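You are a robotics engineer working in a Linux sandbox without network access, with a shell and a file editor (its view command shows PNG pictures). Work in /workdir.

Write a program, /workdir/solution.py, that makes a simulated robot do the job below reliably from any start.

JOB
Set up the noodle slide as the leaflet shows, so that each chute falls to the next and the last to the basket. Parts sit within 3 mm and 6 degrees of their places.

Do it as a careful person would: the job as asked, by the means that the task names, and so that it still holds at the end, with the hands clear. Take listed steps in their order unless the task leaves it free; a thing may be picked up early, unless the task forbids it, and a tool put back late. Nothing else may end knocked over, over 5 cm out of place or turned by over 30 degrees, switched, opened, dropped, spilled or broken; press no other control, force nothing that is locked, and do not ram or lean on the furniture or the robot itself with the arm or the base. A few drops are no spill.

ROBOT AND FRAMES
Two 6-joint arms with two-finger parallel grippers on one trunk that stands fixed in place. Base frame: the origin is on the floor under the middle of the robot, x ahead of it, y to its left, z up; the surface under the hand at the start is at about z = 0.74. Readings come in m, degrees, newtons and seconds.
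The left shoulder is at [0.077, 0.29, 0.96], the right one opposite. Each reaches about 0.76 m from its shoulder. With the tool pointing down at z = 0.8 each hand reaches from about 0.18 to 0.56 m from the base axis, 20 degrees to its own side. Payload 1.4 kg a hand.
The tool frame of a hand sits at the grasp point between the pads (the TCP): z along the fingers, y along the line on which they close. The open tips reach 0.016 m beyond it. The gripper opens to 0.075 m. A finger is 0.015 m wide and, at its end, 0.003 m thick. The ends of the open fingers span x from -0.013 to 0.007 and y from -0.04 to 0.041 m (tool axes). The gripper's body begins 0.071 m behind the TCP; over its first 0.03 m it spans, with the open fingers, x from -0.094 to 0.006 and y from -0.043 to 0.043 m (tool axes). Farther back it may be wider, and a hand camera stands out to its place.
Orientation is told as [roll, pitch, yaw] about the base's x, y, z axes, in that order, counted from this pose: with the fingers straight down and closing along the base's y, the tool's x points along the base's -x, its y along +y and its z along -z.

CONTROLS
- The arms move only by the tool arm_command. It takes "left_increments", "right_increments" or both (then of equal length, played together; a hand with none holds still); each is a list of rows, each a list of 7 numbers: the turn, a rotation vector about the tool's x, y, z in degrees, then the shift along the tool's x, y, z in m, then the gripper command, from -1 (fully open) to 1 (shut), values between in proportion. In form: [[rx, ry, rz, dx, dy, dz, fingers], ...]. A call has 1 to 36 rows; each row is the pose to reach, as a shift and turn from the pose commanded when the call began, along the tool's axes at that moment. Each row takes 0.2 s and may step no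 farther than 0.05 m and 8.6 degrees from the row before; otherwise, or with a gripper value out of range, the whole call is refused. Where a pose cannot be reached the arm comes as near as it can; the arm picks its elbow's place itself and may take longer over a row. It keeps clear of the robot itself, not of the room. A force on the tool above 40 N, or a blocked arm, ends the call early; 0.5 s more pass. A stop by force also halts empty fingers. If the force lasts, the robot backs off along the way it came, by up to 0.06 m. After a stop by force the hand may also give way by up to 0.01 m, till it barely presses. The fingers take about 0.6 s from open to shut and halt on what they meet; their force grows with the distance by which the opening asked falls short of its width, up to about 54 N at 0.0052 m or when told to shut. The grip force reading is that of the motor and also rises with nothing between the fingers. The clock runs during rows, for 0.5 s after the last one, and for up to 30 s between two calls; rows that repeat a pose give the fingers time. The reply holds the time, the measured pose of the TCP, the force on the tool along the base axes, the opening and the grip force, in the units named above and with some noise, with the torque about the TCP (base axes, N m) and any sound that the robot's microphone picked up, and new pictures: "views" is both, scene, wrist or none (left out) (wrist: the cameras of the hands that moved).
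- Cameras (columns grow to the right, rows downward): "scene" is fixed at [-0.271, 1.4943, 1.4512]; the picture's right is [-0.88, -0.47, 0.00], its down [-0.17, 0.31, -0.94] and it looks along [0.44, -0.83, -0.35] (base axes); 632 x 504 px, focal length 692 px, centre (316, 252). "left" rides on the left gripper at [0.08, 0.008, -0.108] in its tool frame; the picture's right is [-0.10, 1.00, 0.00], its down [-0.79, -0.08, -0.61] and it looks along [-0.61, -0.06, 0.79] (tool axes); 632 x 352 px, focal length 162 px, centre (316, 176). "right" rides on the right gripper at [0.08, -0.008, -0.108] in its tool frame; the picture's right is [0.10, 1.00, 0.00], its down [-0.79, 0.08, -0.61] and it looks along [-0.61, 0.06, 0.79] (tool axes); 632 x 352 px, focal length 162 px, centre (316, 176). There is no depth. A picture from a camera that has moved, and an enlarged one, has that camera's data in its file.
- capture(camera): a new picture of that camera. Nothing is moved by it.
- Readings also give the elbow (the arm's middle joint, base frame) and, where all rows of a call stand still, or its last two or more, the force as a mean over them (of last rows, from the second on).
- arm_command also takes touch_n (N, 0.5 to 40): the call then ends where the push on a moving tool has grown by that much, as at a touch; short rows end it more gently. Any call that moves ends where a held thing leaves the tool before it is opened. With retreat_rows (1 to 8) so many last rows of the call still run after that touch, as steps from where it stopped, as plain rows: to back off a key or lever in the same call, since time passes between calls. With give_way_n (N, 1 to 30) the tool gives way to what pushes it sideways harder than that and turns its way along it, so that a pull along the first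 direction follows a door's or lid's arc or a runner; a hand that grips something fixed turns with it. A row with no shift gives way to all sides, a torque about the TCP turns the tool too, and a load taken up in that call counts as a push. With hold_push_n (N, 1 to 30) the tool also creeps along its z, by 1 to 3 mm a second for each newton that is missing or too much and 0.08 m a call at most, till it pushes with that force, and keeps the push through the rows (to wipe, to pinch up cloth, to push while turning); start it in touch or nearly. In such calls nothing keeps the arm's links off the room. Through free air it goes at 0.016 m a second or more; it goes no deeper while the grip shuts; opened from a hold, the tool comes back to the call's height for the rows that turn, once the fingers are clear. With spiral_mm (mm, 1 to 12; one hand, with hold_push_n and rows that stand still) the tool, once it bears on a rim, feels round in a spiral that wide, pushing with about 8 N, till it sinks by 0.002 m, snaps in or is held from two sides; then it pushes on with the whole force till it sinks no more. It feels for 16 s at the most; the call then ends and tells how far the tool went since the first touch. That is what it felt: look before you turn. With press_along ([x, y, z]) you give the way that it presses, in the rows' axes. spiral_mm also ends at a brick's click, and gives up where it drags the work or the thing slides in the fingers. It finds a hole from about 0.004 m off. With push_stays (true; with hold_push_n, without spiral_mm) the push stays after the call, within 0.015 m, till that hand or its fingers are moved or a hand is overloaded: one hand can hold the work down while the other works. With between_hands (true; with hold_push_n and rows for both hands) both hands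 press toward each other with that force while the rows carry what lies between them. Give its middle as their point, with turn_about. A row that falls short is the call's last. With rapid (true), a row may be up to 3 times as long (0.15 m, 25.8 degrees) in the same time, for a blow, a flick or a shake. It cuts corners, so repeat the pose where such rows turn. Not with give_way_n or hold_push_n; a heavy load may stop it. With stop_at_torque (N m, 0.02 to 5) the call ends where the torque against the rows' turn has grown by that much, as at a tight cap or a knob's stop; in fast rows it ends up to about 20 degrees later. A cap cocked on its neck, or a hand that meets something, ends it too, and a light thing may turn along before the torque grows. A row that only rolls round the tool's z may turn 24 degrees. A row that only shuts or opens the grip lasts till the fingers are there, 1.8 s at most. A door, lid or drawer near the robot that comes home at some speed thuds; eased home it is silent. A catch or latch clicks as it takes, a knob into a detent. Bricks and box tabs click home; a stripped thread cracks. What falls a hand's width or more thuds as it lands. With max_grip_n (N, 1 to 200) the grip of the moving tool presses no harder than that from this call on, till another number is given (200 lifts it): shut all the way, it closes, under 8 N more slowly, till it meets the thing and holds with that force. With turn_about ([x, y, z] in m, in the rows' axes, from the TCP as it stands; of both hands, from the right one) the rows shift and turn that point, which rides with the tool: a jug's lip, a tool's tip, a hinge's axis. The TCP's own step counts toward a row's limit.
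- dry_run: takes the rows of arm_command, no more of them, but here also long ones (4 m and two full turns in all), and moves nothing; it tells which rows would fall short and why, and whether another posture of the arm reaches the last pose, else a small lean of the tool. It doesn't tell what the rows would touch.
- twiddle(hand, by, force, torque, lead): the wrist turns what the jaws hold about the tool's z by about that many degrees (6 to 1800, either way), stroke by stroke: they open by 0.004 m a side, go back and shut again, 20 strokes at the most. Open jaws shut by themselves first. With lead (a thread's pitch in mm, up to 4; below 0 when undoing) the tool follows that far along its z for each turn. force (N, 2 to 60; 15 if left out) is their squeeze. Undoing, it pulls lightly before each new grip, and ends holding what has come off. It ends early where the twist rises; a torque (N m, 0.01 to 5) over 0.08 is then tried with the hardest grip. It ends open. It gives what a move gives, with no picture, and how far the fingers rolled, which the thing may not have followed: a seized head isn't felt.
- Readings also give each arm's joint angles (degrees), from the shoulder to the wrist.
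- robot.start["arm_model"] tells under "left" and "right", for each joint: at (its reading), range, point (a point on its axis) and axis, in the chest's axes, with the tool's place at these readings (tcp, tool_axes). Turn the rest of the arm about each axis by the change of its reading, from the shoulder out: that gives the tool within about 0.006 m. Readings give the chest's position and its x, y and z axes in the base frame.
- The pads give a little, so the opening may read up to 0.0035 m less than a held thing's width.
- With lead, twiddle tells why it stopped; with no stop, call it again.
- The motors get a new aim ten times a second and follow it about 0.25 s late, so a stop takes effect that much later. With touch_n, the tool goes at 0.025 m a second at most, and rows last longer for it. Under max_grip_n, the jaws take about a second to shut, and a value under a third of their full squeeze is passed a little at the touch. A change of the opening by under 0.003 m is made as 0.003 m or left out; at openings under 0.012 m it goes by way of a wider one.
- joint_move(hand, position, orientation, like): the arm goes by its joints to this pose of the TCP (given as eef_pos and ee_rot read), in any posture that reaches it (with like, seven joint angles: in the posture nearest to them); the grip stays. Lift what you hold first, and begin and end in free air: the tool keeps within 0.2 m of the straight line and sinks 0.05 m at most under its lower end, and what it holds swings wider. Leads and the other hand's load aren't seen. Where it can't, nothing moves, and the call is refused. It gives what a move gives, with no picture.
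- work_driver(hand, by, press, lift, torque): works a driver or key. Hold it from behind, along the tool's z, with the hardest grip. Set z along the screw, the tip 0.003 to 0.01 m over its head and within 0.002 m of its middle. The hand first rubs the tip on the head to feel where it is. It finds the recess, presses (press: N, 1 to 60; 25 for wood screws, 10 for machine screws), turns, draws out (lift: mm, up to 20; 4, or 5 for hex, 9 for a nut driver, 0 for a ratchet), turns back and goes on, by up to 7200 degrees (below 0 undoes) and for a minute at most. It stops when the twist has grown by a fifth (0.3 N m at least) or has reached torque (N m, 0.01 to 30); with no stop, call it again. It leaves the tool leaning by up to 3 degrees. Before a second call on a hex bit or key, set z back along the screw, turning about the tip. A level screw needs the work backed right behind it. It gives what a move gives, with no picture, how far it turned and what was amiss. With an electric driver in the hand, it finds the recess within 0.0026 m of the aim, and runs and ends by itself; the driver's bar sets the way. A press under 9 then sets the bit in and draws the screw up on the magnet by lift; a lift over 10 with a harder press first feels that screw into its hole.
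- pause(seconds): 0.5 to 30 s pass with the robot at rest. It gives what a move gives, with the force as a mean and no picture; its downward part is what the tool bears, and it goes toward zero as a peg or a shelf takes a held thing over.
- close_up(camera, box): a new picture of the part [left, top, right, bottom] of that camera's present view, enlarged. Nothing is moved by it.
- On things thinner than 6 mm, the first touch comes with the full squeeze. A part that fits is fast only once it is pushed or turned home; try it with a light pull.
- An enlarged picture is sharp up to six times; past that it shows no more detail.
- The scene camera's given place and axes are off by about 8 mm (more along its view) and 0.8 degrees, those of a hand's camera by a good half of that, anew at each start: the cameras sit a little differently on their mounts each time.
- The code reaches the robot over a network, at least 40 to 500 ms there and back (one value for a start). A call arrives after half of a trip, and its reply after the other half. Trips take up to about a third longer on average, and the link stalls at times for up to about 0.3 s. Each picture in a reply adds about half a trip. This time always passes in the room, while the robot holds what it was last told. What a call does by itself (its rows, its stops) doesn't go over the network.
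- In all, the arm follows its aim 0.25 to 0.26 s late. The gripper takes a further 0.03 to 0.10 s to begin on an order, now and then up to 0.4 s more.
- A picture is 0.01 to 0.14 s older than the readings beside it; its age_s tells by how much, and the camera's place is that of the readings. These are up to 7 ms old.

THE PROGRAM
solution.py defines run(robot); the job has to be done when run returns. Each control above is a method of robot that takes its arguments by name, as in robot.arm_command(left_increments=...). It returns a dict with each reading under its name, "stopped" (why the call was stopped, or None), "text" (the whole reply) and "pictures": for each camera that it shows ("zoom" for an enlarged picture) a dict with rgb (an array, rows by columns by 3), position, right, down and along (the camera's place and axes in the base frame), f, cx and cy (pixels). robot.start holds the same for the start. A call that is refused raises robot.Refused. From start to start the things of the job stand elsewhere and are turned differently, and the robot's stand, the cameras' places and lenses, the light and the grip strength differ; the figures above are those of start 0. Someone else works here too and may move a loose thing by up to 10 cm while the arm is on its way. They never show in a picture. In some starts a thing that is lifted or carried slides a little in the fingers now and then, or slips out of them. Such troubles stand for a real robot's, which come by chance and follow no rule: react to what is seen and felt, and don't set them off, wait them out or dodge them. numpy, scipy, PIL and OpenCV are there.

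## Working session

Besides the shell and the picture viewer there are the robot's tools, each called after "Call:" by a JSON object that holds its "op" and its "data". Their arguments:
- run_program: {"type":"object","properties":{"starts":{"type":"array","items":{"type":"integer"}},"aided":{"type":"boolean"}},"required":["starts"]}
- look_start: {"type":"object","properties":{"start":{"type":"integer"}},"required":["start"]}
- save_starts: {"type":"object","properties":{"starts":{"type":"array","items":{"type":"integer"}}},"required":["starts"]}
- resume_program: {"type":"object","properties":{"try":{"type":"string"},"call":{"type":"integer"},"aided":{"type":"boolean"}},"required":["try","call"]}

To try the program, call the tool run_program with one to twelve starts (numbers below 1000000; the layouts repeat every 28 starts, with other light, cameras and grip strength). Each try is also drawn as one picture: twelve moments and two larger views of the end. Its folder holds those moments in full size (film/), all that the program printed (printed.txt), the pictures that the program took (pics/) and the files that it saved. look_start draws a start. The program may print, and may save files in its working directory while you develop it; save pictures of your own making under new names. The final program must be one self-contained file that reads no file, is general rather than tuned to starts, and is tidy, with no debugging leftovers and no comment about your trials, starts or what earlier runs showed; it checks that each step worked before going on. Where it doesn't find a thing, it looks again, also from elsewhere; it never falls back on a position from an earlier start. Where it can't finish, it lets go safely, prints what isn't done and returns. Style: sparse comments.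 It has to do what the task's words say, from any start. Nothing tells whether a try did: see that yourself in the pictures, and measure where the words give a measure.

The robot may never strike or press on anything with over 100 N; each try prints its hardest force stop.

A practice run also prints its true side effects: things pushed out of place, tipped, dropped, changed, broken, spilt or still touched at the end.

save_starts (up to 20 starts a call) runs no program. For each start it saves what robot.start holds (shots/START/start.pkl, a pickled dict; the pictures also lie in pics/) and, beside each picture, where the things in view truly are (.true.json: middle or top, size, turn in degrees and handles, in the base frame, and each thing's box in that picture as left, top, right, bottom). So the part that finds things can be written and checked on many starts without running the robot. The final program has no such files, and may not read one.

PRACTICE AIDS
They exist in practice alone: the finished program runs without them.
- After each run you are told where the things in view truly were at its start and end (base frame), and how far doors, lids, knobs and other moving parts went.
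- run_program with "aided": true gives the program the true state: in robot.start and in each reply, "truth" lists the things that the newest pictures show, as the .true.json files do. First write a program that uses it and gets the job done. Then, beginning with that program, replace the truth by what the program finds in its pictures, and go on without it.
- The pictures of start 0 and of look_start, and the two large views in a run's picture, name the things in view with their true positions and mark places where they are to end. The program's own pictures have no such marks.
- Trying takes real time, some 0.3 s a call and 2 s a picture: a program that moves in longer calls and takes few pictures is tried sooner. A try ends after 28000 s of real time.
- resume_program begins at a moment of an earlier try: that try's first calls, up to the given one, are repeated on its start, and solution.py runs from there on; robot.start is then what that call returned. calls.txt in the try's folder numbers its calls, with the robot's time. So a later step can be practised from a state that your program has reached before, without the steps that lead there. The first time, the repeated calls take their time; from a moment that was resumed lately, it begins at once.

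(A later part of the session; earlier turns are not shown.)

```bash
cd /workdir; cat src/arm.py src/parts.py
```

```text
# -------------------------------------------------------------------- the robot

class Setback(Exception):
    """A step that did not work out."""


def camera_of(picture):
    U, _, V = np.linalg.svd(np.c_[picture['right'], picture['down'], picture['along']])
    return pose(U @ V, picture['position'])


class Eye:
    def __init__(self, robot, name, camera):
        self.robot, self.name, self.camera = robot, name, camera
        first = robot.start['pictures'][name]
        self.whole = View(first, camera, grey_of(first['rgb']))

    def picture(self, box):
        return self.robot.close_up(camera=self.name, box=box)['pictures']['zoom']


class Joints(Body):
    """The tool's pose by the joints' readings, whose errors are learnt."""

    def __init__(self, arm):
        super().__init__(None)
        self.arm, self.read, self.error = arm, np.zeros(6), np.zeros(6)

    def step(self, d):
        self.error = self.error + d
        self.T = self.arm.fk(self.read + self.error)

    def lever(self, place):
        return carried(inv(self.T) @ place) @ self.arm.jacobian(self.read + self.error)


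class Arm(Chain):
    """Angles are the true ones: the readings with the learnt errors put right."""
    FLEX = spread(0.0008, 0.2)
    BALLS = [(1, (0.02, 0, 0.17), 0.06), (2, (0.04, 0, 0.29), 0.06), (2, (0.11, 0, 0.324), 0.05),
             (2, (0.19, 0, 0.324), 0.05), (2, (0.265, 0, 0.324), 0.055), (3, (0.3, 0, 0.36), 0.045),
             (3, (0.339, 0, 0.384), 0.05)]

    def __init__(self, robot, side, belief):
        self.robot, self.side, self.belief, self.sign = robot, side, belief, 1 if side == 'left' else -1
        super().__init__(self.sign)
        self.joints = belief.add(Joints(self), np.eye(6) * rad(2) ** 2)
        self.hand = belief.add(Body(np.eye(4), PALM, self.joints), self.FLEX)
        self.fingers = belief.add(Body(np.eye(4), None, self.hand), spread(0.0006, 0.3))
        self.outside, self.other = [self.hand, self.fingers, Body(np.eye(4), CAMERA_HOUSING, self.hand)], None
        self.note(robot.start)
        self.aim, self.opening, self.held, self.held_width = self.reading, OPEN, None, 0.0
        self.mount = inv(self.reading) @ camera_of(robot.start['pictures'][side])
        self.eye = Eye(robot, side, belief.add(Body(self.mount, None, self.hand), spread(0.004, 0.5)))
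        self.parking = rad([25 * self.sign, -35, 25, 25, 0, 0])

    @property
    def q(self):
        return self.joints.read + self.joints.error

    @property
    def tool(self):
        return self.fingers.place()

    @property
    def target(self):
        return self.fk(self.ik(self.aim) + self.joints.error) @ self.hand.T @ self.fingers.T

    def solve(self, tools):
        """Joint angles that come as near to the tool poses as the joints allow."""
        q = self.ik(tools @ inv(self.hand.T @ self.fingers.T), math.cos(rad(12)))
        return np.clip(q, self.LOW + self.joints.error + rad(1), self.HIGH + self.joints.error - rad(1))

    def note(self, reply):
        turn = Rotation.from_euler('xyz', reply[self.side + '_ee_rot'], degrees=True).as_matrix()
        self.width, self.force = reply[self.side + '_width'], np.array(reply[self.side + '_ft_force'])
        self.fingers.shape = fingers_shape(self.width)
        before = self.joints.read
        self.read(pose(turn @ TOOL_DOWN, reply[self.side + '_eef_pos']))
        keep = 0.95 * math.exp(-norm(self.joints.read - before) / rad(25))
        self.hand.T = blend(np.eye(4), self.hand.T, keep)
        self.belief.loosen(self.hand, (1 - keep ** 2) * self.FLEX, keep)

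    def read(self, T):
        q = self.ik(T)
        self.reading, self.joints.read = T, q if np.isfinite(q).all() else self.joints.read
        self.joints.step(0)

    def balls(self, q, width):
        """Balls that fill the arm and the hand, for rows of joint angles."""
        links, (centres, radii) = self.links(q), hand_balls(width)
        centres = [apply(links[k], [point]) for k, point, _ in self.BALLS] + [apply(links[-1] @ self.HOME, centres)]
        return np.concatenate(centres, -2), np.r_[[r for _, _, r in self.BALLS], radii]

    def bulk(self, q, spare):
        """What the other arm has to keep out of."""
        centres, radii = self.balls(q, self.width)
        some = (radii > 0.02) | (np.arange(len(radii)) % 5 == 0)
        return cans(centres[some], radii[some] + spare)

    def view(self, points=None, box=None):
        picture = self.eye.picture(box or self.eye.whole.box_round(points))
        self.read(camera_of(picture) @ inv(self.mount))
        return View(picture, self.eye.camera, self.eye.whole.grey, [self.hand, self.fingers] + self.other.outside)

    def send(self, poses, **options):
        """Rows toward poses as they would be read."""
        fingers = 1 - 2 * self.opening / OPEN
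        rows = [[float(v) for v in (*deg(d[3:]), *d[:3], fingers)] for d in offset(self.aim, np.array(poses))]
        try:
            reply = self.robot.arm_command(**{self.side + '_increments': rows}, **options)
        except self.robot.Refused as why:
            raise Setback(why)
        self.note(reply)
        self.aim = self.reading if reply['stopped'] else poses[-1]
        if reply['stopped']:
            raise Setback(reply['stopped'])

    def rows(self, start, path, pace):
        """Rows along a path of joint angles, easing in and out."""
        path = np.concatenate([np.linspace(a, b, int(np.abs(b - a).max() / rad(3)) + 2)[1:]
                               for a, b in zip([self.ik(start) + self.joints.error, *path], path)])
        poses = np.r_[[start], self.fk(path - self.joints.error)]
        gaps = offset(poses[:-1], poses[1:])
        length = np.r_[0, np.cumsum(np.maximum(norm(gaps[:, :3]), norm(gaps[:, 3:]) / rad(200)) / pace + 1e-9)]
        count = int(length[-1]) + (3 if length[-1] > 0.7 else 1)
        speed = np.minimum(np.minimum(np.arange(count) + 1, np.arange(count)[::-1] + 1), 3)
        s = np.interp(np.cumsum(speed) / speed.sum() * length[-1], length, np.arange(len(length)))
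        k = np.minimum(s.astype(int), len(gaps) - 1)
        return list(nudge(poses[k], gaps[k] * (s - k)[:, None]))

    def follow(self, *legs, pace=0.03, rest=4, **options):
        """Goes along paths of joint angles, one after the other, and comes to rest."""
        rows = [self.aim]
        for leg in legs:
            rows += self.rows(rows[-1], leg, pace)
        rows = rows[1:] + rows[-1:] * rest
        for k in range(0, len(rows), 36):
            self.send(rows[k:k + 36], **options)
        lag = offset(self.aim, self.reading)
        if norm(lag[:3]) > 0.02 or norm(lag[3:]) > rad(5):
            say('LAG', mmdeg(lag))  #DBG
            self.aim = self.reading
            raise Setback('the arm fell short')

    def straight(self, *tools, **options):
        """Goes in straight lines through tool poses."""
        tools = [self.target, *tools]
        self.follow(*[self.solve(blend(a, b, np.linspace(0, 1, 7)[1:])) for a, b in zip(tools, tools[1:])], **options)

    def ease(self, tool, within):
        """Goes slowly to a tool pose and makes up for the lag."""
        aim = moved(tool, -0.5 * misfit(self.tool, self.target)[:3])
        for _ in range(4):
            self.straight(aim, pace=0.003, rest=2)
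            miss = misfit(self.tool, tool)[:3]
            if norm(miss) < within:
                break
            aim = moved(aim, -0.6 * miss)

    def grip(self, opening, force=200, rows=4):
        self.opening = opening
        self.send([self.aim] * rows, max_grip_n=force)


# ---------------------------------------------------------------- the hand (mm)

OPEN, NARROW = 0.075, 0.016
FINGER = np.array([(-72, -93, 19, 12), (-64, -93, 21, 12), (-48, -59, 19, 8), (-35, -45, 14, 7), (-20, -31, 7.5, 6),
                   (-2, -19, 4, 4), (15, -6.5, 2, 2)])  # z, x of the back edge, thickness in front and behind


def fingers_shape(width):
    lofts, y = [], 500 * width
    for s in 1, -1:
        rings = np.array([[(6, s * y, z), (6, s * (y + front), z), (x, s * (y + back), z), (x, s * y, z)][::s]
                          for z, x, front, back in FINGER])
        lofts.append(loft([np.tile(rings[0].mean(0), (4, 1)), *rings, np.tile(rings[-1].mean(0), (4, 1))], BLACK))
    return Shape(*lofts)


PALM = Shape(squared([(0, 0, -96), (50, 46, -96), (50, 46, -70), (0, 0, -70)], BLACK, (-42, 0)),
             turned([(0, -210), (32, -210), (32, -96), (0, -96)], BLACK, (-44, 0), n=8))
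CAMERA_HOUSING = Shape(turned([(0, -139), (17, -129), (17, -111), (0, -101)], BLACK, (89, 0), n=8),
                       squared([(0, 0, -130), (45, 7, -130), (45, 7, -116), (0, 0, -116)], BLACK, (30, 0)))


def hand_balls(width):
    """Centres and radii, with some room to spare, of balls that fill the hand."""
    balls = [(x, y, -82, 18) for x in (-81, -56, -31, -7) for y in (-30, -10, 10, 30)]
    balls += [(-44, 0, z, 35) for z in (-115, -145, -175)] + [(-80, 0, -112, 22), (89, 9, -120, 18), (89, -9, -120, 18)]
    balls += [(x, 0, -123, 12) for x in (0, 20, 40, 60)]
    for z in 14, 8, 1, -7, -16, -27, -39, -52, -64:
        back, r = np.interp(z, FINGER[:, 0], FINGER[:, 1]), max(np.interp(z, FINGER[:, 0], FINGER[:, 2]) / 2, 1.5)
        for x in np.linspace(6 - r, back + r, int((6 - back) / max(7, 1.8 * r)) + 1):
            balls += [(x, s * (500 * width + r), z, r + 2 - z / 35) for s in (1, -1)]
    balls = np.array(balls) / 1000
    return balls[:, :3], balls[:, 3]


# ----------------------------------------------------------------- the toy (mm)

TABLE, DECK = 0.74, 22
PEGS = (-35, -70), (-95, 25), (0, 85)
RECESSES = (-28, 7.5), (42, 7.5), (112, 7.5)
PUMP_POCKET, BASKET_POCKET = (120, 85, 21, 26), (90, -70, 44.25, 29.7)
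RECESS_DEPTH, POCKET_DEPTH, PEG_HEIGHT = 8, 16, 12
POST_HEIGHT, PUMP_HEIGHT, RISER_HEIGHT = 50, 50, 205
TROUGH = pose(about(EY, rad(5)), (0, 0, 0.03565))
END_FOR_END = TROUGH @ upright((0, 0, 0), math.pi) @ inv(TROUGH)


def base_shape():
    a = np.arange(24) * math.pi / 12
    circle = np.c_[np.cos(a), np.sin(a)]
    square = np.array([(1, -1), (1, 0), (1, 1), (0, 1), (-1, 1), (-1, 0), (-1, -1), (0, -1)])
    lofts, holes = [squared([(0, 0, 3), (150, 118, 3), (150, 118, DECK), (0, 0, DECK)], BLUE, ghost=[2])], []
    lofts += [peg(6, DECK, DECK + PEG_HEIGHT, GREEN, BLUE, at) for at in PEGS]
    for at in RECESSES:
        floor = DECK - RECESS_DEPTH
        lofts.append(turned([(25, DECK), (24, DECK), (24, floor), (0, floor)], BLUE, at, ghost=[0]))
        holes.append(circle * 24.3 + at)
    for x, y, a, b in PUMP_POCKET, BASKET_POCKET:
        floor = DECK - POCKET_DEPTH
        lofts.append(squared([(a + 1, b + 1, DECK), (a, b, DECK), (a, b, floor), (0, 0, floor)], BLUE, (x, y), [0]))
        holes.append(square * (a, b) + (x, y))
    return Shape(*lofts, pierced(square * (150, 118), holes, DECK, BLUE))


def chute_shape():
    a = np.linspace(0, math.pi, 15)

    def bowl(r):
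        return np.r_[[(-r, 8)], np.c_[-r * np.cos(a), -r * np.sin(a)], [(r, 8)]]

    def ring(section, x):
        return 1000 * apply(TROUGH, np.c_[np.full(len(section), x), section] / 1000)

    def wall(outer, inner, x):
        return ring(np.r_[bowl(outer), [(18.8, 8)], bowl(inner)[::-1], [(-18.8, 8)]], x)

    def seam(x, way):
        rings = [ring(np.r_[bowl(r), bowl(r)[::-1]], x) for r in (20, 18.8, 17)]
        return loft(rings[::way], [GREEN, CREAM][::way], ghost=[0, 1])

    dam, hub = bowl(17.01), np.zeros((17, 2))
    return Shape(loft([wall(18.8, 18.8, -85), wall(20, 17, -85), wall(20, 17, 85), wall(18.8, 18.8, 85)],
                      [[GREEN] * 17 + [CREAM] * 18 + [GREEN]] * 3), seam(-85, 1), seam(85, 1),
                 loft([ring(hub, -84.99), ring(dam, -84.99), ring(dam, -81.5), ring(hub, -81.5)], CREAM),
                 turned([(0, 0), (14, 0), (14, 17.6)], GREEN))


def chute_walls():
    staves = [solid(85, 3.5, -20, -17, frame=TROUGH @ pose(about(EX, rad(a)))) for a in range(-80, 81, 20)]
    sides = [solid(85, 1.5, -3, 8, at=(0, y), frame=TROUGH) for y in (-18.5, 18.5)]
    return staves + sides + [solid(1.75, 17, -15, 8, at=(-83.25, 0), frame=TROUGH), rod(14, 0, 17)]


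def spout_shape():
    section = [(2.8, 14.1), (5, 15), (5.9, 17.2), (5.9, 22.8), (5, 25), (2.8, 25.9)]
    section += [(-y, z) for y, z in section[::-1]]
    return Shape(turned([(0, 0), (10.9, 0), (10.9, 25.8), (10.3, 27.2), (8.9, 27.8), (0, 27.8)], YELLOW),
                 turned([(0, 0), (4.9, 0), (7.35, 3.9), (7.35, 24.5), (6.6, 26.3), (4.85, 27), (0, 27)], YELLOW, (51.8, 0)),
                 loft([[(x, y, z) for y, z in section] for x in (7.5, 49)], YELLOW), sharp=False)


def grasps(points, width, headings, best_lean, side_leans=(0,), backs=(0, 6), spares=(17,), frame=np.eye(4), cost=0):
    """Rows of: tool pose in the part's frame, width there, opening to come with, cost, whether too rough for fitting."""
    choices = grid(range(len(points)), range(len(backs)), range(len(spares)), headings, np.arange(-120, 121, 7.5), side_leans)
    (k, b, s), (heading, lean, side) = choices[:, :3].astype(int).T, choices[:, 3:].T
    tools = frame @ pose(hand_axes(rad(heading), rad(lean), rad(side)), np.array(points)[k] / 1000)
    tools = tools @ pose(p=np.outer(np.array(backs)[b], -EZ / 1000))
    total = cost + 0.3 * k + 0.7 * b + 2.5 * s + ((lean - best_lean) / 40) ** 2 + np.minimum((side / 20) ** 2, 1)
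    return tools, np.full(len(k), width / 1000), np.minimum((width + np.array(spares)[s]) / 1000, OPEN), total, np.full(len(k), cost >= ROUGH)


class Kind:
    """`turns`: how many ways round it looks alike. `ups`: which of its directions may point up when it lies still."""

    def __init__(self, name, shape, solids, turns, ups=(EZ,), yaws=(0, 360), floor=0, paints=None):
        self.name, self.shape, self.solids, self.yaws, self.round = name, shape, solids, rad(yaws), turns > 4
        self.turns, self.floor = upright((0, 0, 0), np.arange(turns) * 2 * math.pi / turns), floor / 1000
        self.rests = [self.resting(Rotation.align_vectors([EZ], [up])[0].as_matrix()) for up in ups]
        self.paints = paints or sorted(set(shape.paint))
        self.core, self.skin = self.dots(0.6, 0.02), self.dots(1, 0.016)

    def resting(self, R):
        """The pose, turned so, that stands on the origin."""
        return pose(R, -(R @ self.shape.middle) * (1, 1, 0) - (self.shape.points @ R[2]).min() * EZ)

    def dots(self, scale, gap):
        dots = np.concatenate([apply(frame, grid(*[np.linspace(-h, h, int(2 * h / gap) + 2)
                                                   for h in scale * (half - 0.3 * corner * (EX + EY))]))
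                               for frame, half, corner in self.solids])
        return dots[(np.abs(dots - self.shape.middle) < self.shape.high - self.shape.middle + 0.025).all(1)]

    def fitted(self, entry, slack, force, *families, untouched=slice(0), walls=None, wobble=0.15):
        """`entry`: how deep it goes into its place; `slack`: how far off it may be as it enters (mm)."""
        self.entry, self.slack, self.force, self.pegged = entry / 1000, slack / 1000, force, entry == PEG_HEIGHT
        self.play = np.r_[[0.0002 if self.pegged else self.slack] * 2, 0.0001, rad([wobble, wobble, 2.5])]
        tools, widths, openings, costs, rough = (np.concatenate(column) for column in zip(*families))
        free = np.zeros(len(tools), bool)
        for opening in np.unique(openings):
            centres, radii = hand_balls(opening)
            free[openings == opening] = clearance(apply(tools[openings == opening], centres), radii, walls or self.solids) > 0
        pads = np.array([(x, s, z) for z in range(-20, 16, 5) for s in (500, -500) for x in (6, np.interp(z, FINGER[:, 0], FINGER[:, 1]))])
        pads = pads * np.where([0, 1, 0], widths[:, None, None], 1) / 1000
        free &= clearance(apply(tools, pads), 0, self.solids[untouched]) > -0.0005
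        self.grasps, self.widths, self.openings, self.costs, self.rough = (a[free] for a in (tools, widths, openings, costs, rough))
        keys = np.round((self.turns[:, None] @ self.grasps).reshape(len(self.turns), -1, 16) @ np.sqrt(np.arange(2, 18)), 7)
        self.family = np.unique(keys.min(0), return_inverse=True)[1]
        return self


def tray(name, paint, *beside):
    a = rad(np.arange(4)[:, None] * 90 + [0, 30, 60, 90]).ravel()
    centres, ways = np.repeat([(1, 1), (-1, 1), (-1, -1), (1, -1)], 4, 0) * (98, 148), np.c_[np.cos(a), np.sin(a)]
    rings = [np.c_[centres * (r > 0) + r * ways, np.full(16, z)] for r, z in ((0, 0), (14, 0), (17, 10), (15, 13), (10, 5), (9, 0.5), (0, 0.5))]
    rims = [solid(4, 165, 0, 13, at=(s * 111, 0)) for s in (1, -1)] + [solid(115, 4, 0, 13, at=(0, s * 161)) for s in (1, -1)]
    return Kind(name, Shape(loft(rings, paint), sharp=False), [solid(115, 165, 0, 5), *rims, *beside], 1, yaws=(-25, 25), floor=5)


def leaflet():
    slant = pose(about(EY, rad(28)))
    rings = [1000 * apply(slant, np.array([(x, -y, z), (x, y, z), (-x, y, z), (-x, -y, z)]) / 1000)
             for x, y, z in ((0, 0, 0), (1, 210, 0), (1, 210, 297), (0, 0, 297))]
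    return Kind('leaflet', Shape(loft(rings, WHITE)), [solid(8, 212, 0, 300, at=(4, 0), frame=slant)], 1,
                yaws=(-30, 30), paints=[OTHER])


ROUND, CROSSWISE, ROUGH = np.arange(0, 360, 15), np.array([0, 180]), 4
SIDES, ALL_FACES = [EZ, EY, -EY, -EZ], [EZ, EX, EY, -EZ]
ALONG_TROUGH = TROUGH @ pose(about(EY, math.pi / 2))
BASE = Kind('base', base_shape(), [solid(150, 118, -20, DECK)] + [solid(6, 6, DECK, DECK + PEG_HEIGHT, at=at) for at in PEGS],
            1, floor=DECK)
CLOTHS = solid(150, 150, 0, 60, at=(0, -355))
FIXTURES = tray('red tray', RED, CLOTHS), tray('brown tray', BROWN), leaflet()
POST = Kind('post', Shape(turned([(0, 0), (13.5, 0), (13.1, 6), (13.1, 40), (13.55, 50), (0, 50)], GREEN),
                          peg(6, 50, 62, CREAM, GREEN)), [rod(13.5, 0, 50), solid(6, 6, 50, 62)], 4, [EZ, EX]
            ).fitted(PEG_HEIGHT, 1.7, 200, grasps([(0, 0, 22), (0, 0, 30)], 26, ROUND, 22, spares=(17, 9)))
CUP = Kind('cup', Shape(turned([(0, 0), (21.2, 0), (27.2, 49.8), (24.45, 49.8), (19, 5), (0, 5)], [OTHER] * 2 + [NAVY] * 3)),
           [rod(24, 0, 25), rod(27, 25, 50)], 24, [EZ, (1, 0, 0.12), -EZ], paints=[NAVY]
           ).fitted(RECESS_DEPTH, 1.8, 25, grasps([(0, 0, 38)], 53, ROUND, 10, spares=(17, 10)))
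DISH = Kind('dish', Shape(turned([(0, 0), (22.5, 0), (22.5, 24), (19.8, 24), (19.8, 15), (0, 15)], [OTHER] * 2 + [WHITE] * 2 + [OTHER])),
            [rod(22.5, 0, 24)], 24, paints=[GREEN]
            ).fitted(RECESS_DEPTH, 1.5, 30, grasps([(0, 0, 27)], 45, ROUND, 5, backs=[0]))
PUMP = Kind('pump', Shape(squared([(0, 0, 0), (20, 24.8, 0), (20, 24.8, 50), (5, 5, 50), (5, 5, 38), (0, 0, 38)], WHITE)),
            [solid(20, 25, 0, 50)], 2, ALL_FACES
            ).fitted(POCKET_DEPTH, 1.0, 40, grasps([(0, 0, 36), (0, 10, 36), (0, -10, 36)], 40, CROSSWISE + 90, 15, spares=(17, 9)),
                     grasps([(0, 0, 36), (8, 0, 36), (-8, 0, 36)], 50, CROSSWISE, 15, spares=(17, 9)))
BASKET = Kind('basket', Shape(squared([(0, 0, 0), (42.5, 28, 0), (42.5, 28, 38), (39.5, 25, 38), (39.5, 25, 3), (0, 0, 3)], WHITE)),
              [solid(42.5, 28, 0, 38)], 2, ALL_FACES
              ).fitted(POCKET_DEPTH, 1.7, 30, grasps([(0, 0, 36), (15, 0, 36), (-15, 0, 36)], 56, CROSSWISE, 10, backs=[0]),
                       grasps([(41, 0, 28), (-41, 0, 28)], 3, CROSSWISE + 90, 10, backs=[0], cost=4),
                       grasps([(0, 26.5, 28), (0, -26.5, 28)], 3, CROSSWISE, 10, backs=[0], cost=4),
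                       walls=[solid(42.5, 28, 0, 3)] + [wall for s in (1, -1) for wall in (
                           solid(1.5, 28, 0, 38, at=(41 * s, 0)), solid(42.5, 1.5, 0, 38, at=(0, 26.5 * s)))])
ON_AXIS = [(x, 0, 0) for x in (0, 20, -20, 40, -40)]
CHUTE = Kind('chute', chute_shape(),
             [rod(14, 0, 18), solid(7, 20, -85, 85, at=(-1, 0), frame=ALONG_TROUGH), solid(14, 19.5, -85, 85, 14, (6, 0), ALONG_TROUGH)],
             1, [TROUGH[:3, :3] @ up if up is not EZ else up for up in (EZ, (0, 1, 0.17), (0, -1, 0.17), -EZ)]
             ).fitted(PEG_HEIGHT, 1.7, 200, grasps(ON_AXIS, 40, CROSSWISE, 10, frame=TROUGH),
                      grasps(ON_AXIS, 41, CROSSWISE, 10, (-20, -10, 10, 20), backs=[-1], frame=TROUGH),
                      grasps([(0, 0, -4), (0, 0, -1)], 28, CROSSWISE + 90, 120, (-15, 0, 15), (8,), frame=pose(about(EX, math.pi)), cost=ROUGH),
                      grasps([(0, 0, 22)], 44.5, CROSSWISE, 10, (-98, -90, -82, 82, 90, 98), (10, 15), cost=ROUGH),
                      grasps([(x, y, 11) for x in (0, 40, -40) for y in (18.5, -18.5)], 3.5, CROSSWISE, 10, (-12, 0, 12), [0],
                             frame=TROUGH, cost=ROUGH + 1),
                      grasps([(-83.25, y, z) for y, z in ((0, 6), (4, 8), (-4, 8))], 3, CROSSWISE + 90, 20, backs=(0, 4),
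                             frame=TROUGH, cost=ROUGH + 2), walls=chute_walls())
RISER = Kind('riser', Shape(turned([(0, 12), (7.5, 12), (7.5, 193), (0, 193)], WHITE), peg(4.5, 193, 205, WHITE, WHITE),
                            squared([(0, 0, 0), (3, 3, 0), (4.5, 4.5, 2.3), (4.5, 4.5, 12)], WHITE)),
             [rod(7.5, 0, 205)], 4, [EZ, EX]
             ).fitted(PEG_HEIGHT, 1.6, 200, grasps([(0, 0, z) for z in (70, 95, 120, 145, 170)], 15, ROUND, 50, backs=(0, 11)), wobble=4)
SPOUT = Kind('spout', spout_shape(), [rod(11, 0, 28), rod(7.5, 0, 27, (52, 0)), solid(26, 6, 14, 26, at=(26, 0))], 1, SIDES
             ).fitted(PEG_HEIGHT, 1.6, 200, grasps([(0, 0, 20)], 22, np.arange(0, 360, 7.5), 20, backs=(0, 7, 10, 13), spares=(17, 9)),
                      grasps([(24.2, 0, 17)], 70, CROSSWISE + 90, 20, backs=(0, 7), cost=2),
                      untouched=slice(1, 3), wobble=5)
STOCK = {PUMP: 1, BASKET: 1, CUP: 2, DISH: 1, POST: 6, CHUTE: 3, RISER: 1, SPOUT: 1}


class Part(Body):
    def __init__(self, kind, T):
        super().__init__(T, kind.shape)
        self.kind, self.home = kind, None

    def solids(self):
        return placed(self.kind.solids, self.place())


class Slot:
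    """Where a part belongs: on the base, or on the part in an earlier slot."""

    def __init__(self, name, kind, on=None, at=(0, 0), z=0, yaw=0):
        self.name, self.kind, self.on, self.part = name, kind, on, None
        self.T = upright(np.r_[at, z] / 1000, rad(yaw))
        self.home = self.T if on is None else on.home @ self.T


def leaflet_steps():
    pump = Slot('pump', PUMP, None, PUMP_POCKET[:2], DECK - POCKET_DEPTH)
    steps = [pump, Slot('basket', BASKET, None, BASKET_POCKET[:2], DECK - POCKET_DEPTH)]
    steps += [Slot(kind.name, kind, None, at, DECK - RECESS_DEPTH) for kind, at in zip((CUP, CUP, DISH), RECESSES[1:] + RECESSES[:1])]
    towers = [Slot('post', POST, None, at, DECK) for at in PEGS]
    steps += towers
    for name, yaw in ('lowest chute', 0), ('middle chute', -90), ('highest chute', 180):
        steps.append(Slot(name, CHUTE, towers[0], z=POST_HEIGHT, yaw=yaw))
        towers = [Slot('post', POST, below, z=POST_HEIGHT) for below in towers[1:]]
        steps += towers
    riser = Slot('riser', RISER, pump, z=PUMP_HEIGHT - PEG_HEIGHT)
    return steps + [riser, Slot('spout', SPOUT, riser, z=RISER_HEIGHT - PEG_HEIGHT, yaw=180)]
```

```bash
cd /workdir; cat src/seek.py src/plan.py
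```

```text
# ------------------------------------------------------------- finding things

def sharpness(difference, level):
    contrast = difference / (6 + 0.07 * level)
    return contrast ** 2 / (1 + contrast ** 2)


class Survey:
    """Several views laid over each other on level planes: where edges and paints agree, something stands."""
    CELL, LAYER, BINS, TOP = 0.0025, 0.006, 8, 0.07

    def __init__(self, views, low, high):
        self.views, self.layers = views, {}
        self.cells = np.stack(np.meshgrid(*[np.arange(a, b, self.CELL) for a, b in zip(low, high)], indexing='ij'), -1)
        self.size = self.cells.shape[:2]
        self.likeness, self.clear = [likeness(v.smooth, v.grey) for v in views], []
        for view in views:
            clear = np.ones(view.rgb.shape[:2], np.float32)
            for body in view.screen:
                for triangle in view.project(apply(body.place(), body.shape.tris)):
                    cv2.fillConvexPoly(clear, triangle.astype(np.int32), 0)
            self.clear.append(cv2.erode(clear, np.ones((9, 9)), borderValue=0))

    def showing(self, part):
        return [view for view in self.views if view.inside(view.project(apply(part.T, part.shape.middle)), -60)]

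    def sights(self, z):
        """For each view: the block of cells it shows at this height, their pixels, and how much it counts there."""
        points = np.dstack([self.cells, np.full(self.size, z)])
        for k, view in enumerate(self.views):
            pixels, eye = view.project(points).astype(np.float32), view.camera.place()[:3, 3]
            weight = cv2.remap(self.clear[k], pixels, None, cv2.INTER_NEAREST) * ramp(norm(points - eye), 0.75, 0.3)
            for block in ndimage.find_objects((weight > 0).astype(int)):
                yield k, block, points[block], np.ascontiguousarray(pixels[block]), weight[block].astype(np.float32)

    def layer(self, n):
        """Maps of edges in each direction, then of each paint; from 0 to 255."""
        if n not in self.layers:
            total, count = np.zeros(self.size + (self.BINS + PAINTS,), np.float32), np.full(self.size, 0.02, np.float32)
            turn = np.arange(self.BINS) * math.pi / self.BINS
            for k, block, _, pixels, weight in self.sights(TABLE + n * self.LAYER):
                rgb = cv2.remap(self.views[k].smooth, pixels, None, cv2.INTER_LINEAR, borderMode=cv2.BORDER_REPLICATE)
                gx, gy = (cv2.Sobel(rgb, -1, *order, scale=0.25) for order in ((0, 1), (1, 0)))
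                way = np.arctan2(2 * (gx * gy).sum(2), (gx * gx - gy * gy).sum(2)) / 2
                steep = norm(np.hypot(gx, gy))
                edges = sharpness(steep, rgb.mean(2))[..., None] * np.cos(way[..., None] - turn, dtype=np.float32) ** 12
                edges = cv2.dilate(edges * (steep > 0.6 * cv2.dilate(steep, np.ones((3, 3))))[..., None], np.ones((3, 3)))
                paints = self.likeness[k][tuple(np.clip(pixels + 0.5, 0, self.views[k].size - 1).astype(int).T[::-1])].swapaxes(0, 1)
                paints[..., OTHER] = np.minimum(edges[..., :3].max(2), edges[..., 3:6].max(2))
                total[block] += weight[..., None] * np.dstack([np.maximum(edges - 0.5 * np.roll(edges, self.BINS // 2, 2), 0), paints])
                count[block] += weight
            self.layers[n] = np.ascontiguousarray(np.moveaxis(255 * total / count[..., None], 2, 0), np.uint8)
        return self.layers[n]

    def gather(self, points, channels, level):
        """The mean of the maps at these offsets from every cell."""
        total, (w, h) = np.zeros(self.size, np.uint16), self.size
        for (i, j), z, channel in zip(np.round(points[:, :2] / self.CELL).astype(int), points[:, 2], channels):
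            if abs(i) < w and abs(j) < h:
                maps = self.layer(round((level + z - TABLE) / self.LAYER))[:, max(i, 0):w + min(i, 0), max(j, 0):h + min(j, 0)]
                total[max(-i, 0):w + min(-i, 0), max(-j, 0):h + min(-j, 0)] += maps[channel].max(0)
        return total / np.float32(255 * len(points))

    def scores(self, kind, rest, level):
        """How well the thing's outline from above and its paint suit each cell, for some yaws."""
        above = View(dict(rgb=np.zeros((400, 400, 3)), f=2000, cx=200, cy=200), Body(pose(np.diag([1, -1, -1]), 3 * EZ)), None)
        body = Body(rest, kind.shape)
        outline = Outline(above, body, [body], 3)
        rim, core = apply(rest, outline.P), apply(rest, kind.core)
        some = np.flatnonzero(outline.rim & (rim[:, 2] < self.TOP))
        some, core = some[::len(some) // 80 + 1], core[core[:, 2] < self.TOP]
        rim, core, ways = rim[some], core[::len(core) // 40 + 1], np.arctan2(-outline.normal[some, 1], outline.normal[some, 0])
        span = np.diff(kind.yaws)[0] / (len(kind.turns) if abs(rest[2, 2]) > 0.99 else 1)
        yaws = kind.yaws[0] + np.linspace(0, span, int(span * norm(rim[:, :2]).max() / 0.006) + 2)[:-1]
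        paints = [[self.BINS + p for p in kind.paints]] * len(core)
        for yaw in yaws:
            bins = np.round((ways + yaw) * self.BINS / math.pi).astype(int)[:, None] % self.BINS
            R = about(EZ, yaw)
            yield yaw, self.gather(rim @ R.T, bins, level) * self.gather(core @ R.T, paints, level)

    def poles(self, radius, level):
        """How much each cell looks like the foot of a white pole."""
        total, count = np.zeros(self.size, np.float32), np.full(self.size, 3, np.float32)
        for z in np.arange(0.03, 0.18, 0.025):
            for k, block, points, _, weight in self.sights(level + z):
                view = self.views[k]
                across = unit(np.cross(points - view.camera.place()[:3, 3], EZ))
                inner, outer = (radius - 0.002) * across, (radius + 0.002) * across
                a, b, c, d, middle, above = (
                    cv2.remap(view.smooth, view.project(points + step).astype(np.float32), None, cv2.INTER_LINEAR)
                    for step in (-outer, -inner, inner, outer, 0, 0.012 * EZ))
                sides = np.minimum(sharpness(norm(a - b), b.mean(2)), sharpness(norm(d - c), c.mean(2)))
                even = 1 - sharpness(norm(middle - above), middle.mean(2))
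                pole = sides * even * likeness(middle, view.grey)[..., WHITE] * ramp(np.minimum(b, c).mean(2) / (middle.mean(2) + 1), 0.3, 0.6)
                total[block] += weight * cv2.dilate(pole, np.ones((3, 3)))
                count[block] += weight
        yield 0.0, total / count

    def guesses(self, kind, rest, level):
        """The likeliest places, each with a score and its likeliest poses."""
        standing = kind is RISER and rest[2, 2] > 0.9
        yaws, scores = zip(*(self.poles(kind.shape.high[0], level) if standing else self.scores(kind, rest, level)))
        scores = ndimage.gaussian_filter(np.array(scores), (0, 0.7, 0.7))
        best = scores.max(0)
        peaks = np.argwhere((best == ndimage.maximum_filter(best, 9)) & (best > 0.1))
        for i, j in peaks[np.argsort(-best[tuple(peaks.T)])[:80]]:
            near = scores[:, max(i - 4, 0):i + 5, max(j - 4, 0):j + 5]
            by_yaw = near.max((1, 2))
            tops = np.flatnonzero((by_yaw == ndimage.maximum_filter(by_yaw, 5, mode='wrap')) & (by_yaw > 0.7 * best[i, j]))
            tops = tops[np.argsort(-by_yaw[tops])[:2]]
            cells = [np.unravel_index(near[k].argmax(), near.shape[1:]) + np.maximum((i - 4, j - 4), 0) for k in tops]
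            yield best[i, j], [upright((*self.cells[tuple(c)], level), yaws[k]) @ rest for k, c in zip(tops, cells)]


def level_at(points, things):
    """The height of the highest floor under these points."""
    return TABLE + max([t.kind.floor for t in things
                        if (np.abs(apply(inv(t.T), points)[..., :2]) < t.shape.high[:2]).all(-1).any()] + [0])


def overlap(part, things):
    points = apply(part.place(), part.kind.core)
    return max([np.mean(distance(points, block) < 0.001) for thing in things if thing is not part
                for block in thing.solids() if not thing.kind.floor or thing.kind is BASE] + [0])


def settle(views, things, part, starts, doubt, reaches):
    """Moves a part to the best fit from several starts."""
    tries, bodies = [], [t for t in things if t is not part] + [part]
    for part.T in starts:
        fit(views, bodies, [part], [part], doubt, reaches)
        askew = min(tilt_of(part.T), rad(10)) * (part.kind is CHUTE)  # tilted, a chute looks much like itself end for end
        tries.append((part.detail - 0.3 * askew, dict(vars(part))))
    vars(part).update(max(tries, key=lambda t: t[0])[1])
    return part


def lookalikes(part):
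    """Poses that a rough look may have mistaken for the part's."""
    if part.kind is not CHUTE:
        return part.T @ upright((0, 0, 0), rad([0, 30, -30] if len(part.kind.turns) == 4 else [0]))
    poses = [part.T, part.T @ END_FOR_END]
    foot = apply(part.T, TROUGH[:3, 3]) - TROUGH[:3, 3]
    return poses + [upright(foot, yaw_of(T)) for T in poses if tilt_of(part.T) < rad(20)]


def tumble(views, things, part):
    """Tries a part as leaning on something. Gives the doubt that goes with that, if it then suits the views better."""
    before, floor = dict(vars(part)), apply(part.T, part.shape.points)[:, 2].min()
    place, doubt = np.r_[apply(part.T, part.shape.middle)[:2], floor], level_doubt(part.T, [0.008, 0.008, 0.005], [12, 12, 15])
    tips = rot(np.r_[grid(*[[-0.35, 0, 0.35]] * 2, [0]), grid(*[[-0.12, 0.12]] * 2, [0])])
    settle(views, things, part, [moved(part.kind.resting(R @ part.T[:3, :3]), place) for R in tips], doubt, (20, 10, 5, 3))
    if part.detail > before['detail'] + 0.06 and apply(part.T, part.shape.points)[:, 2].min() > TABLE - 0.005:
        return doubt
    vars(part).update(before)


def candidates(survey, things, kind, rest, height, most):
    for score, starts in survey.guesses(kind, rest, height):
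        part = Part(kind, starts[0])
        centre = apply(part.T, kind.shape.middle)
        level = level_at(centre if kind in STOCK else apply(part.T, kind.core), things)
        starts = [moved(T, (level - height) * EZ) for T in starts]
        part.T = starts[0]
        if abs(level - height) < 0.01 and overlap(part, things) < 0.1 and (level == TABLE or kind in STOCK):
            doubt = level_doubt(part.T, [0.006, 0.006, 0.002], [1.5, 1.5, 15])
            yield settle(survey.showing(part), things, part, starts, doubt, (10, 5, 3))
            most -= 1
            if not most:
                return


def find(survey, things, kind, count, enough):
    """Adds up to `count` things of a kind; it is sought lying in other ways, on the base or leaning only if need be."""
    found, parts = [], []

    def accept(least):
        parts.sort(key=lambda part: -part.match)
        for part in parts:
            if len(found) < count and part.match > least and part.seen > 30 and part not in found and overlap(part, found) < 0.1:
                found.append(part)

    for rests, height in (kind.rests[:1], 0.003), (kind.rests[1:], 0.003), (kind.rests * (kind in STOCK), BASE.floor):
        if len(found) < count:
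            parts += [part for rest in rests for part in candidates(survey, things + found, kind, rest, TABLE + height, count - len(found) + 3)]
            accept(0.75)
    if len(found) < count and kind in STOCK:
        for part in [part for part in parts if part not in found and overlap(part, found) < 0.1][:count - len(found) + 3]:
            tumble(survey.showing(part), things + found, part)
    accept(enough)
    say('find', kind.name, *['%.2f%s%s' % (p.match, where(p.T), '*' * (p in found)) for p in parts[:count + 2] if p.match > 0.4])  #DBG
    things += found


# ---------------------------------------------------------------------- planning

BACK, LIFT, SAG, HOP = 0.06, 0.028, 0.015, 7.0
FURNITURE = [solid(2000, 2000, 0, 1000 * TABLE), solid(168, 450, 0, 868), rod(60, 0, 2000),
             rod(70, 0, 1000, (60, 300)), rod(70, 0, 1000, (60, -300))]


def gaps(arm, q, width, solids, load=None):
    """The room left round the arm, the hand and its load, for rows of joint angles."""
    (centres, radii), n = arm.balls(q, width), len(arm.BALLS)
    groups = [(centres[:, :n], radii[:n]), (centres[:, n:], radii[n:])]
    if load:
        skin = apply(arm.fk(q) @ load.T, load.kind.skin)
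        groups += [(skin, 0.005), (skin - SAG * EZ, 0.005)]
    return np.min([clearance(c, r, solids) for c, r in groups], 0)


def rate(arm, tools, openings, entry, solids):
    """The cost of working at each tool pose: coming or going along the fingers, and straight up or down."""
    ways = [tools, moved(tools, 0.006 * EZ), moved(tools, (entry + LIFT) * EZ), tools @ shift(z=-BACK / 2), tools @ shift(z=-BACK)]
    q, cost = arm.ik(np.stack(ways, 1)), np.full(len(tools), np.inf)
    margin = arm.margin(q).min(1)
    for opening in np.unique(openings):
        k = np.flatnonzero((margin > rad(3)) & (openings == opening))
        if len(k):
            gap = gaps(arm, q[k].reshape(-1, 6), opening, solids).reshape(len(k), -1)
            tight = ramp(gap[:, 1:].min(1), 0.01, 0) ** 2 + ramp(margin[k], rad(18), rad(3)) ** 2
            tight += ramp(q[k, :, 2].min(1), rad(-38), rad(-67)) ** 2
            cost[k] = np.where(gap.min(1) > 0, 5 * tight, np.inf)
    return cost


def grasp_costs(arm, kind, T, solids, dearest=np.inf):
    costs, k = np.full(len(kind.costs), np.inf), kind.costs < dearest
    costs[k] = rate(arm, T @ kind.grasps[k], kind.openings[k], kind.entry, solids) + kind.costs[k] / 2
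    return costs


def by_family(kind, costs):
    """The least cost among grasps that the part's symmetry makes alike."""
    least = np.full(kind.family.max() + 1, np.inf)
    np.minimum.at(least, kind.family, costs)
    return least


def spots(part, things, rests):
    """Free places, spread over the trays and the table's front, where a part can be set down."""
    kind, others = part.kind, [t for t in things if t is not part]
    solids, out = [block for t in others for block in t.solids()], []
    for rest in rests:
        span = 2 * math.pi / (len(kind.turns) if abs(rest[2, 2]) > 0.99 else 1)
        for yaw in np.arange(0, span - 0.01, rad(45)):
            places = grid(np.arange(0.29, 0.62, 0.02), np.arange(-0.5, 0.51, 0.02), [TABLE])
            places[:, 2] = [level_at(p, others) for p in places]
            poses = upright(places, yaw) @ rest
            skin = apply(poses, kind.skin)
            strip = (places[:, 0] < 0.38) & (np.abs(places[:, 1]) < 0.35) & (skin[..., 0].min(1) > 0.26)
            usable = np.where(places[:, 2] > TABLE, places[:, 2] < TABLE + 0.01, strip)
            room = clearance(skin + 0.001 * EZ, 0, solids)
            skin[..., 2] = TABLE + 0.04
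            free = np.where(usable & (room > 0), clearance(skin, 0, solids, 0.06), 0)
            for _ in range(8):
                k = free.argmax()
                if free[k] > 0.015:
                    out.append(poses[k])
                    free[norm(places - places[k]) < 0.11] = 0
    return out


def plan(arms, things, parts, slot, shunned=()):
    """The first stage of the cheapest way of one of the parts to the slot: part, arm, grasp, and a stop if it needs one."""
    best = np.inf, None
    for rests, dearest, content in (0, 1, 1.5), (0, 9, HOP + 1), (1, 3, 3 * HOP), (4, 9, 0):
        for part in parts:
            kind, solids = part.kind, FURNITURE + [block for t in things if t is not part for block in t.solids()]
            poses = [part.place(), slot] + spots(part, things, kind.rests[:rests] if kind is not RISER else [])
            costs = np.array([[grasp_costs(arm, kind, T, solids, dearest) for T in poses] for arm in arms])
            costs[:, 1] += 3 * HOP * kind.rough
            for arm, grasp in shunned:
                costs[arms.index(arm), 0] += 6 * (norm(offset(grasp, part.place() @ kind.grasps) * [30, 30, 30, 3, 3, 3]) < 1)
            least = np.array([[by_family(kind, row) for row in rows] for rows in costs])
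            stage = np.array([(least[:, [k]] + least).min((0, 2)) for k in range(len(poses))]) + HOP
            left = csgraph.dijkstra(np.where(np.isfinite(stage), stage, 0), indices=1)
            total = costs[:, :1] + least[..., kind.family] + np.r_[np.inf, left[1:]][:, None]
            a, k, g = np.unravel_index(total.argmin(), total.shape)
            best = min(best, (total[a, k, g], (part, arms[a], g, poses[k] if k > 1 else None)), key=lambda b: b[0])
            if rests and best[0] < content:
                break
        if best[0] < content:
            break
    return best


def in_sight(eyes, joint, inner, solids):
    """How much of a joint is seen from each eye; what lies within `inner` of it does not count as in the way."""
    ways = eyes - joint
    steps = np.linspace(inner, np.minimum(norm(ways) - 0.03, 0.6), 40).T[..., None] * unit(ways)[:, None]
    sides = 0.012 * unit(np.cross(ways, EZ))[:, None]
    return np.mean([clearance(joint + steps + s * sides, 0, solids, 0.001) > 0 for s in (-1, 0, 1)], 0)


def lookouts(arm, seat, scene, solids):
    """Joint angles, best first, with which the idle arm sees across the other cameras' lines to the seat of this arm's load."""
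    idle, kind, tool = arm.other, arm.held.kind, seat @ inv(arm.held.T)
    joint, inner = apply(seat, kind.entry * EZ), 0.025 if kind.pegged else norm(kind.shape.high[:2]) + 0.01
    heading, rise, far, k = grid(rad(np.arange(0, 360, 10)), rad([8, 16, 24, 33]), [0.25, 0.32, 0.4, 0.5], range(5)).T
    aside, lean = rad([(0, 42), (35, 42), (-35, 42), (35, 62), (-35, 62)])[k.astype(int)].T
    eyes = joint - far[:, None] * (about(EZ, heading) @ about(EY, rise))[..., 0]
    q = idle.ik(pose(hand_axes(heading + aside, lean - rise), eyes) @ pose(p=-idle.mount[:3, 3]))
    q, eyes = (a[(idle.margin(q) > rad(8)) & (eyes[:, 0] < 0.62)] for a in (q, eyes))
    working = arm.solve(np.array([moved(tool, (kind.entry + 0.004) * EZ), tool @ shift(z=-BACK)]))
    beam = cans(joint + np.outer(np.arange(0.1, 0.7, 0.04), unit(scene - joint)), [0.02] * 15)
    low = solid(2000, 2000, 0, 1000 * TABLE + 60)
    free = gaps(idle, q, NARROW, solids + beam + [low] + arm.bulk(arm.q, 0.06) + arm.bulk(working[0], 0.06) + arm.bulk(working[1], 0.06)) > 0.025
    q, eyes = q[free], eyes[free]
    others = np.array([scene, apply(arm.fk(working[0]), arm.mount[:3, 3])])
    hiding = solids + placed(kind.solids, moved(seat, (kind.entry + 0.004) * EZ)) + cans(*arm.balls(working[0], arm.width))
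    seen = in_sight(np.r_[others, eyes], joint, inner, hiding)
    ways = unit((np.r_[others, eyes] - joint) * (EX + EY))
    across = (1 - (ways[2:] @ ways[:2].T) ** 2) @ (seen[:2] * (1, 0.4) + 0.1)
    worth = seen[2:] ** 2 * (0.15 + across) * norm((eyes - joint)[:, :2]) / norm(eyes - joint) ** 2
    say('  lookouts', len(q), seen[:2], *[(round(worth[k], 1), round(seen[2 + k], 1), round(across[k], 1), (1000 * (eyes[k] - joint)).round()) for k in np.argsort(-worth)[:1]])  #DBG
    return q[np.argsort(-worth)[:(worth > 0).sum()]]


def route(arm, goal, width, solids, margin, rng):
    """Joint angles to pass through on a clear way to the goal, or None."""
    load, count, ends = arm.held, 240, np.array([arm.q, goal])
    stir = rng.normal(size=(count, 6)) * rad([15, 25, 20, 10, 15, 15]) * rng.uniform(0.1, 1, (count, 1))
    stir[:, 1] = -np.abs(stir[:, 1])
    stir[:, 3] -= (stir[:, 1] + stir[:, 2]) * rng.uniform(0.3, 1, count)
    nodes = ends[0] + np.outer(rng.uniform(-0.5, 1.5, count).clip(0, 1), ends[1] - ends[0]) + stir
    ways_out = np.r_[np.outer([0.03, 0.06, 0.09], EZ), rng.uniform((-0.09, -0.06, 0), (0.02, 0.06, 0.1), (12, 3))]
    nodes = np.concatenate([nodes, *arm.ik(moved(arm.fk(ends), ways_out[:, None]))])
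    nodes = nodes[arm.margin(nodes) > rad(6)]
    tips, room = arm.fk(ends)[:, :3, 3], gaps(arm, ends, width, solids, load) - 0.002

    def tipped(q):
        return tilt_of(arm.fk(q) @ load.T) if load and load.kind is DISH else np.zeros(len(q))

    def clear(q):
        need = (room + 10 * margin * norm(arm.fk(q)[:, None, :3, 3] - tips)).min(1).clip(max=margin)
        return (gaps(arm, q, width, solids, load) >= need) & (tipped(q) < tipped(ends).max() + rad(15))

    nodes = np.r_[ends, nodes[clear(nodes)]]
    places = arm.fk(nodes)[:, :3, 3]
    length = norm(places[:, None] - places) + 0.15 * norm(nodes[:, None] - nodes)
    low = ramp(places[:, 2] - TABLE, 0.13, 0.05)
    cost, checked = length + 0.04 + 1.5 * (low[:, None] + low) * norm(places[:, None, :2] - places[:, :2]), set()
    for _ in range(400):
        far, onward = csgraph.dijkstra(cost, indices=1, return_predecessors=True)
        if not np.isfinite(far[0]):
            break
        path = [0]
        while path[-1] != 1:
            path.append(onward[path[-1]])
        for a, b in zip(path, path[1:]):
            if (a, b) not in checked and not clear(np.linspace(nodes[a], nodes[b], int(length[a, b] / 0.012) + 3)).all():
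                cost[a, b] = cost[b, a] = np.inf
                cost[[a, b]] += 0.03
                cost[:, [a, b]] += 0.03
                break
            checked.add((a, b))
        else:
            return nodes[path[1:]]
```

```bash
cd /workdir; N=60 W=220 ./lg 027:10 660 800; ./sm 027
```

```text
660 near spout 0.97 240
660 PICK 14 riser right 0.06 (602 -365 746 y3 t1) lean 59.77 15.0 False
660 go right 2 0.02 (567 -329 846 y-44 t121)
662 close 0.88 157 [4.8 -0.9 -0.5 0.2 -0.2 0.7] (607 -366 745 y4 t1) ERR(-0 -3 -0 y2 t1/0)
664 reach [2.2 -0.1 0.4 -0.1 -0.2 0.8] [0.1 0.2 0.5 -0.1 -0.1 0.3]
665 width 13.5 15.0
666 gripped 0.78 [0.8 0.6 0.6 -0.7 -0.2 1.3] [1.1 1. 0.6 0.6 0.7 3.]
667 put riser slot 0.17
667 go right 2 0.02 (623 -82 894 y50 t121)
668 lookouts 98 [0. 1.] (np.float64(1.6), np.float64(1.0), np.float64(0.5), array([-343., 198., 56.]))
668 go left 2 0.02 (329 -12 853 y-65 t126)
674 in hand [0.73 0.7 0.71] 3 0.86 SLID [-1.9 -0.3 -0.4 -0.1 -3.3 0.2]
674 measured 0.84/393 0.94/200 0.98/528 [0.2 0.2 0.2 0.2 0.2 1.6] ERR(-1 -0 1 y1 t3/3)
675 rehearse 22.0 [-3.3 -0.7 21.8 -0.1 0.7 -0.7] False [-1.1 0.1 2.5]
676 rehearse 16.5 [0.3 0.5 16.8 0.2 0.1 0.1] True [-0.8 0.6 2.4]
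679 in hand [0.72 0.64 0.66] 3 0.83 SLID [0.3 0.1 0.2 0.1 -1.9 -0.1]
679 measured 0.78/258 0.89/110 0.95/132 [0.3 0.2 0.2 0.2 0.2 1.8] ERR(-1 -0 1 y1 t1/1)
680 rehearse 16.5 [1.2 -1.6 16.4 -0.2 -0.4 0.4] False [-0.4 0.8 2.]
681 rehearse 16.5 [1.4 -0.6 15.8 -0.1 -0.5 0.4] False [1. -0.4 0.9]
682 rehearse 16.5 [1.9 -0.7 15.9 -0.2 -0.4 0.4] False [-0.6 -0.2 2.1]
683 rehearse 16.5 [-0.2 -0.8 15.9 -0.1 -0.5 0.4] False [0.5 -0.2 1.]
684 rehearse 16.5 [-0.3 0.3 17.6 -0.3 -0.3 0.4] True [0.1 -0.4 1.]
685 creep 13.5 [0.1 0.4 14.5 -0.3 -0.3 0.5] [0.1 0.6 1.1]
686 step 10.5 [0.3 -0.4 12.3 -0.2 -0.4 0.3] [0. -0.7 1.6]
687 step 7.5 [1. 0.1 9.2 -0.2 -0.6 0.3] [-1.8 0.2 1.4]
688 step 4.5 [0.6 -0. 5.8 -0.2 -0.4 0.3] [-1.3 -0.3 1.2]
689 step 1.5 [0.4 -0.1 3.1 -0.2 -0.4 0.4] [0. 0. 2.]
690 step -1.5 [0.4 0.2 -0.4 -0.2 -0.3 0.3] [-1.5 -0.9 1.8]
691 in hand [0.69 0.62 0.63] 3 0.83 [-0.1 0. 0.1 0.1 -0.3 -0.1]
691 pressed [-1. -0.1 -0.7 -0.1 -0.2 0.4] -0.72
694 in hand [0.67 0.62 0.66] 3 0.8 [-0. 0. 0.1 0. -0.2 -0.1]
694 measured 0.78/228 0.96/102 0.87/164 [0.4 0.3 0.2 0.2 0.2 1.7] ERR(-1 0 1 y1 t0/0)
694 pressed [0.3 0.1 0.6 0. 0. 0.8] 0.58
699 snug/proud 0.67 0.67 [0.2 0.1 0.8 0. -0.6 -0.1]
699 stock riser 0.8 399
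699 seated? riser [0.2 0.1 0.6 -0. -0.5 -0.3] 0.82 404 ERR(-1 1 1 y-0 t0/0)
699 aim 15 spout right 13.99 (626 -291 744 y111 t1) lean 36.55 22.0 (470 -224 745 y90 t0)
699 go left 2 0.02 (350 435 1173 y25 t105)
700 go right 2 0.02 (597 -270 880 y3 t162)
702 inspect 0.95 209 [-3.8 -0.9 2.1 0.2 1.3 -0.] (628 -294 746 y111 t0) 
702 PICK 15 spout right 6.3 (628 -294 747 y111 t1) lean 52.86 70.0 False
702 go right 1 0.02 (569 -289 804 y19 t128)
704 wide 0.07 0.09
704 close 0.07 279 [0.6 0.9 -2. 0.1 0.3 -0.1] (627 -294 745 y111 t1) 
704 SETBACK the spout is not seen clearly
704 go left 1 0.02 (350 435 1173 y25 t105)
705 go right 2 0.02 (350 -435 1173 y-25 t105)
707 scene 0.99 355 (533 33 740 y-88 t0)
707 go left 1 0.02 (314 32 1010 y0 t165)
709 go left 1 0.02 (488 176 1010 y-0 t162)
711 go left 1 0.02 (350 256 1010 y0 t165)
713 go left 1 0.02 (491 328 1010 y-0 t165)
715 go left 1 0.02 (311 416 1010 y-0 t165)
717 go left 1 0.02 (448 514 1010 y-0 t162)
719 go left 1 0.02 (350 435 1173 y25 t105)
720 go right 1 0.02 (316 -82 1010 y-0 t165)
722 go right 1 0.02 (495 -171 1010 y-0 t162)
724 go right 1 0.02 (366 -242 1010 y0 t165)
726 go right 1 0.02 (501 -308 1010 y0 t165)
728 go right 1 0.02 (342 -427 1010 y0 t165)
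== 10 [919 p409 1777s] 704 spout is not seen clearly;734 no spout within reach;764 no spout within reach;794 no spout within reach;824 no spout within reach;854 no spout within reach;884 no spout within reach;914 no spout within reach;
== 12 [873 p372 1286s] 555 chute is not seen clearly;
== 2 [953 p377 1481s] 
== 6 [1126 p410 1738s] 193 pump does not go in;327 pump does not go in;
== 7 [1038 p413 1637s] 61 pump is not seen clearly;207 pump does not go in;
== 8 [942 p377 1481s] 687 place is out of reach;
```

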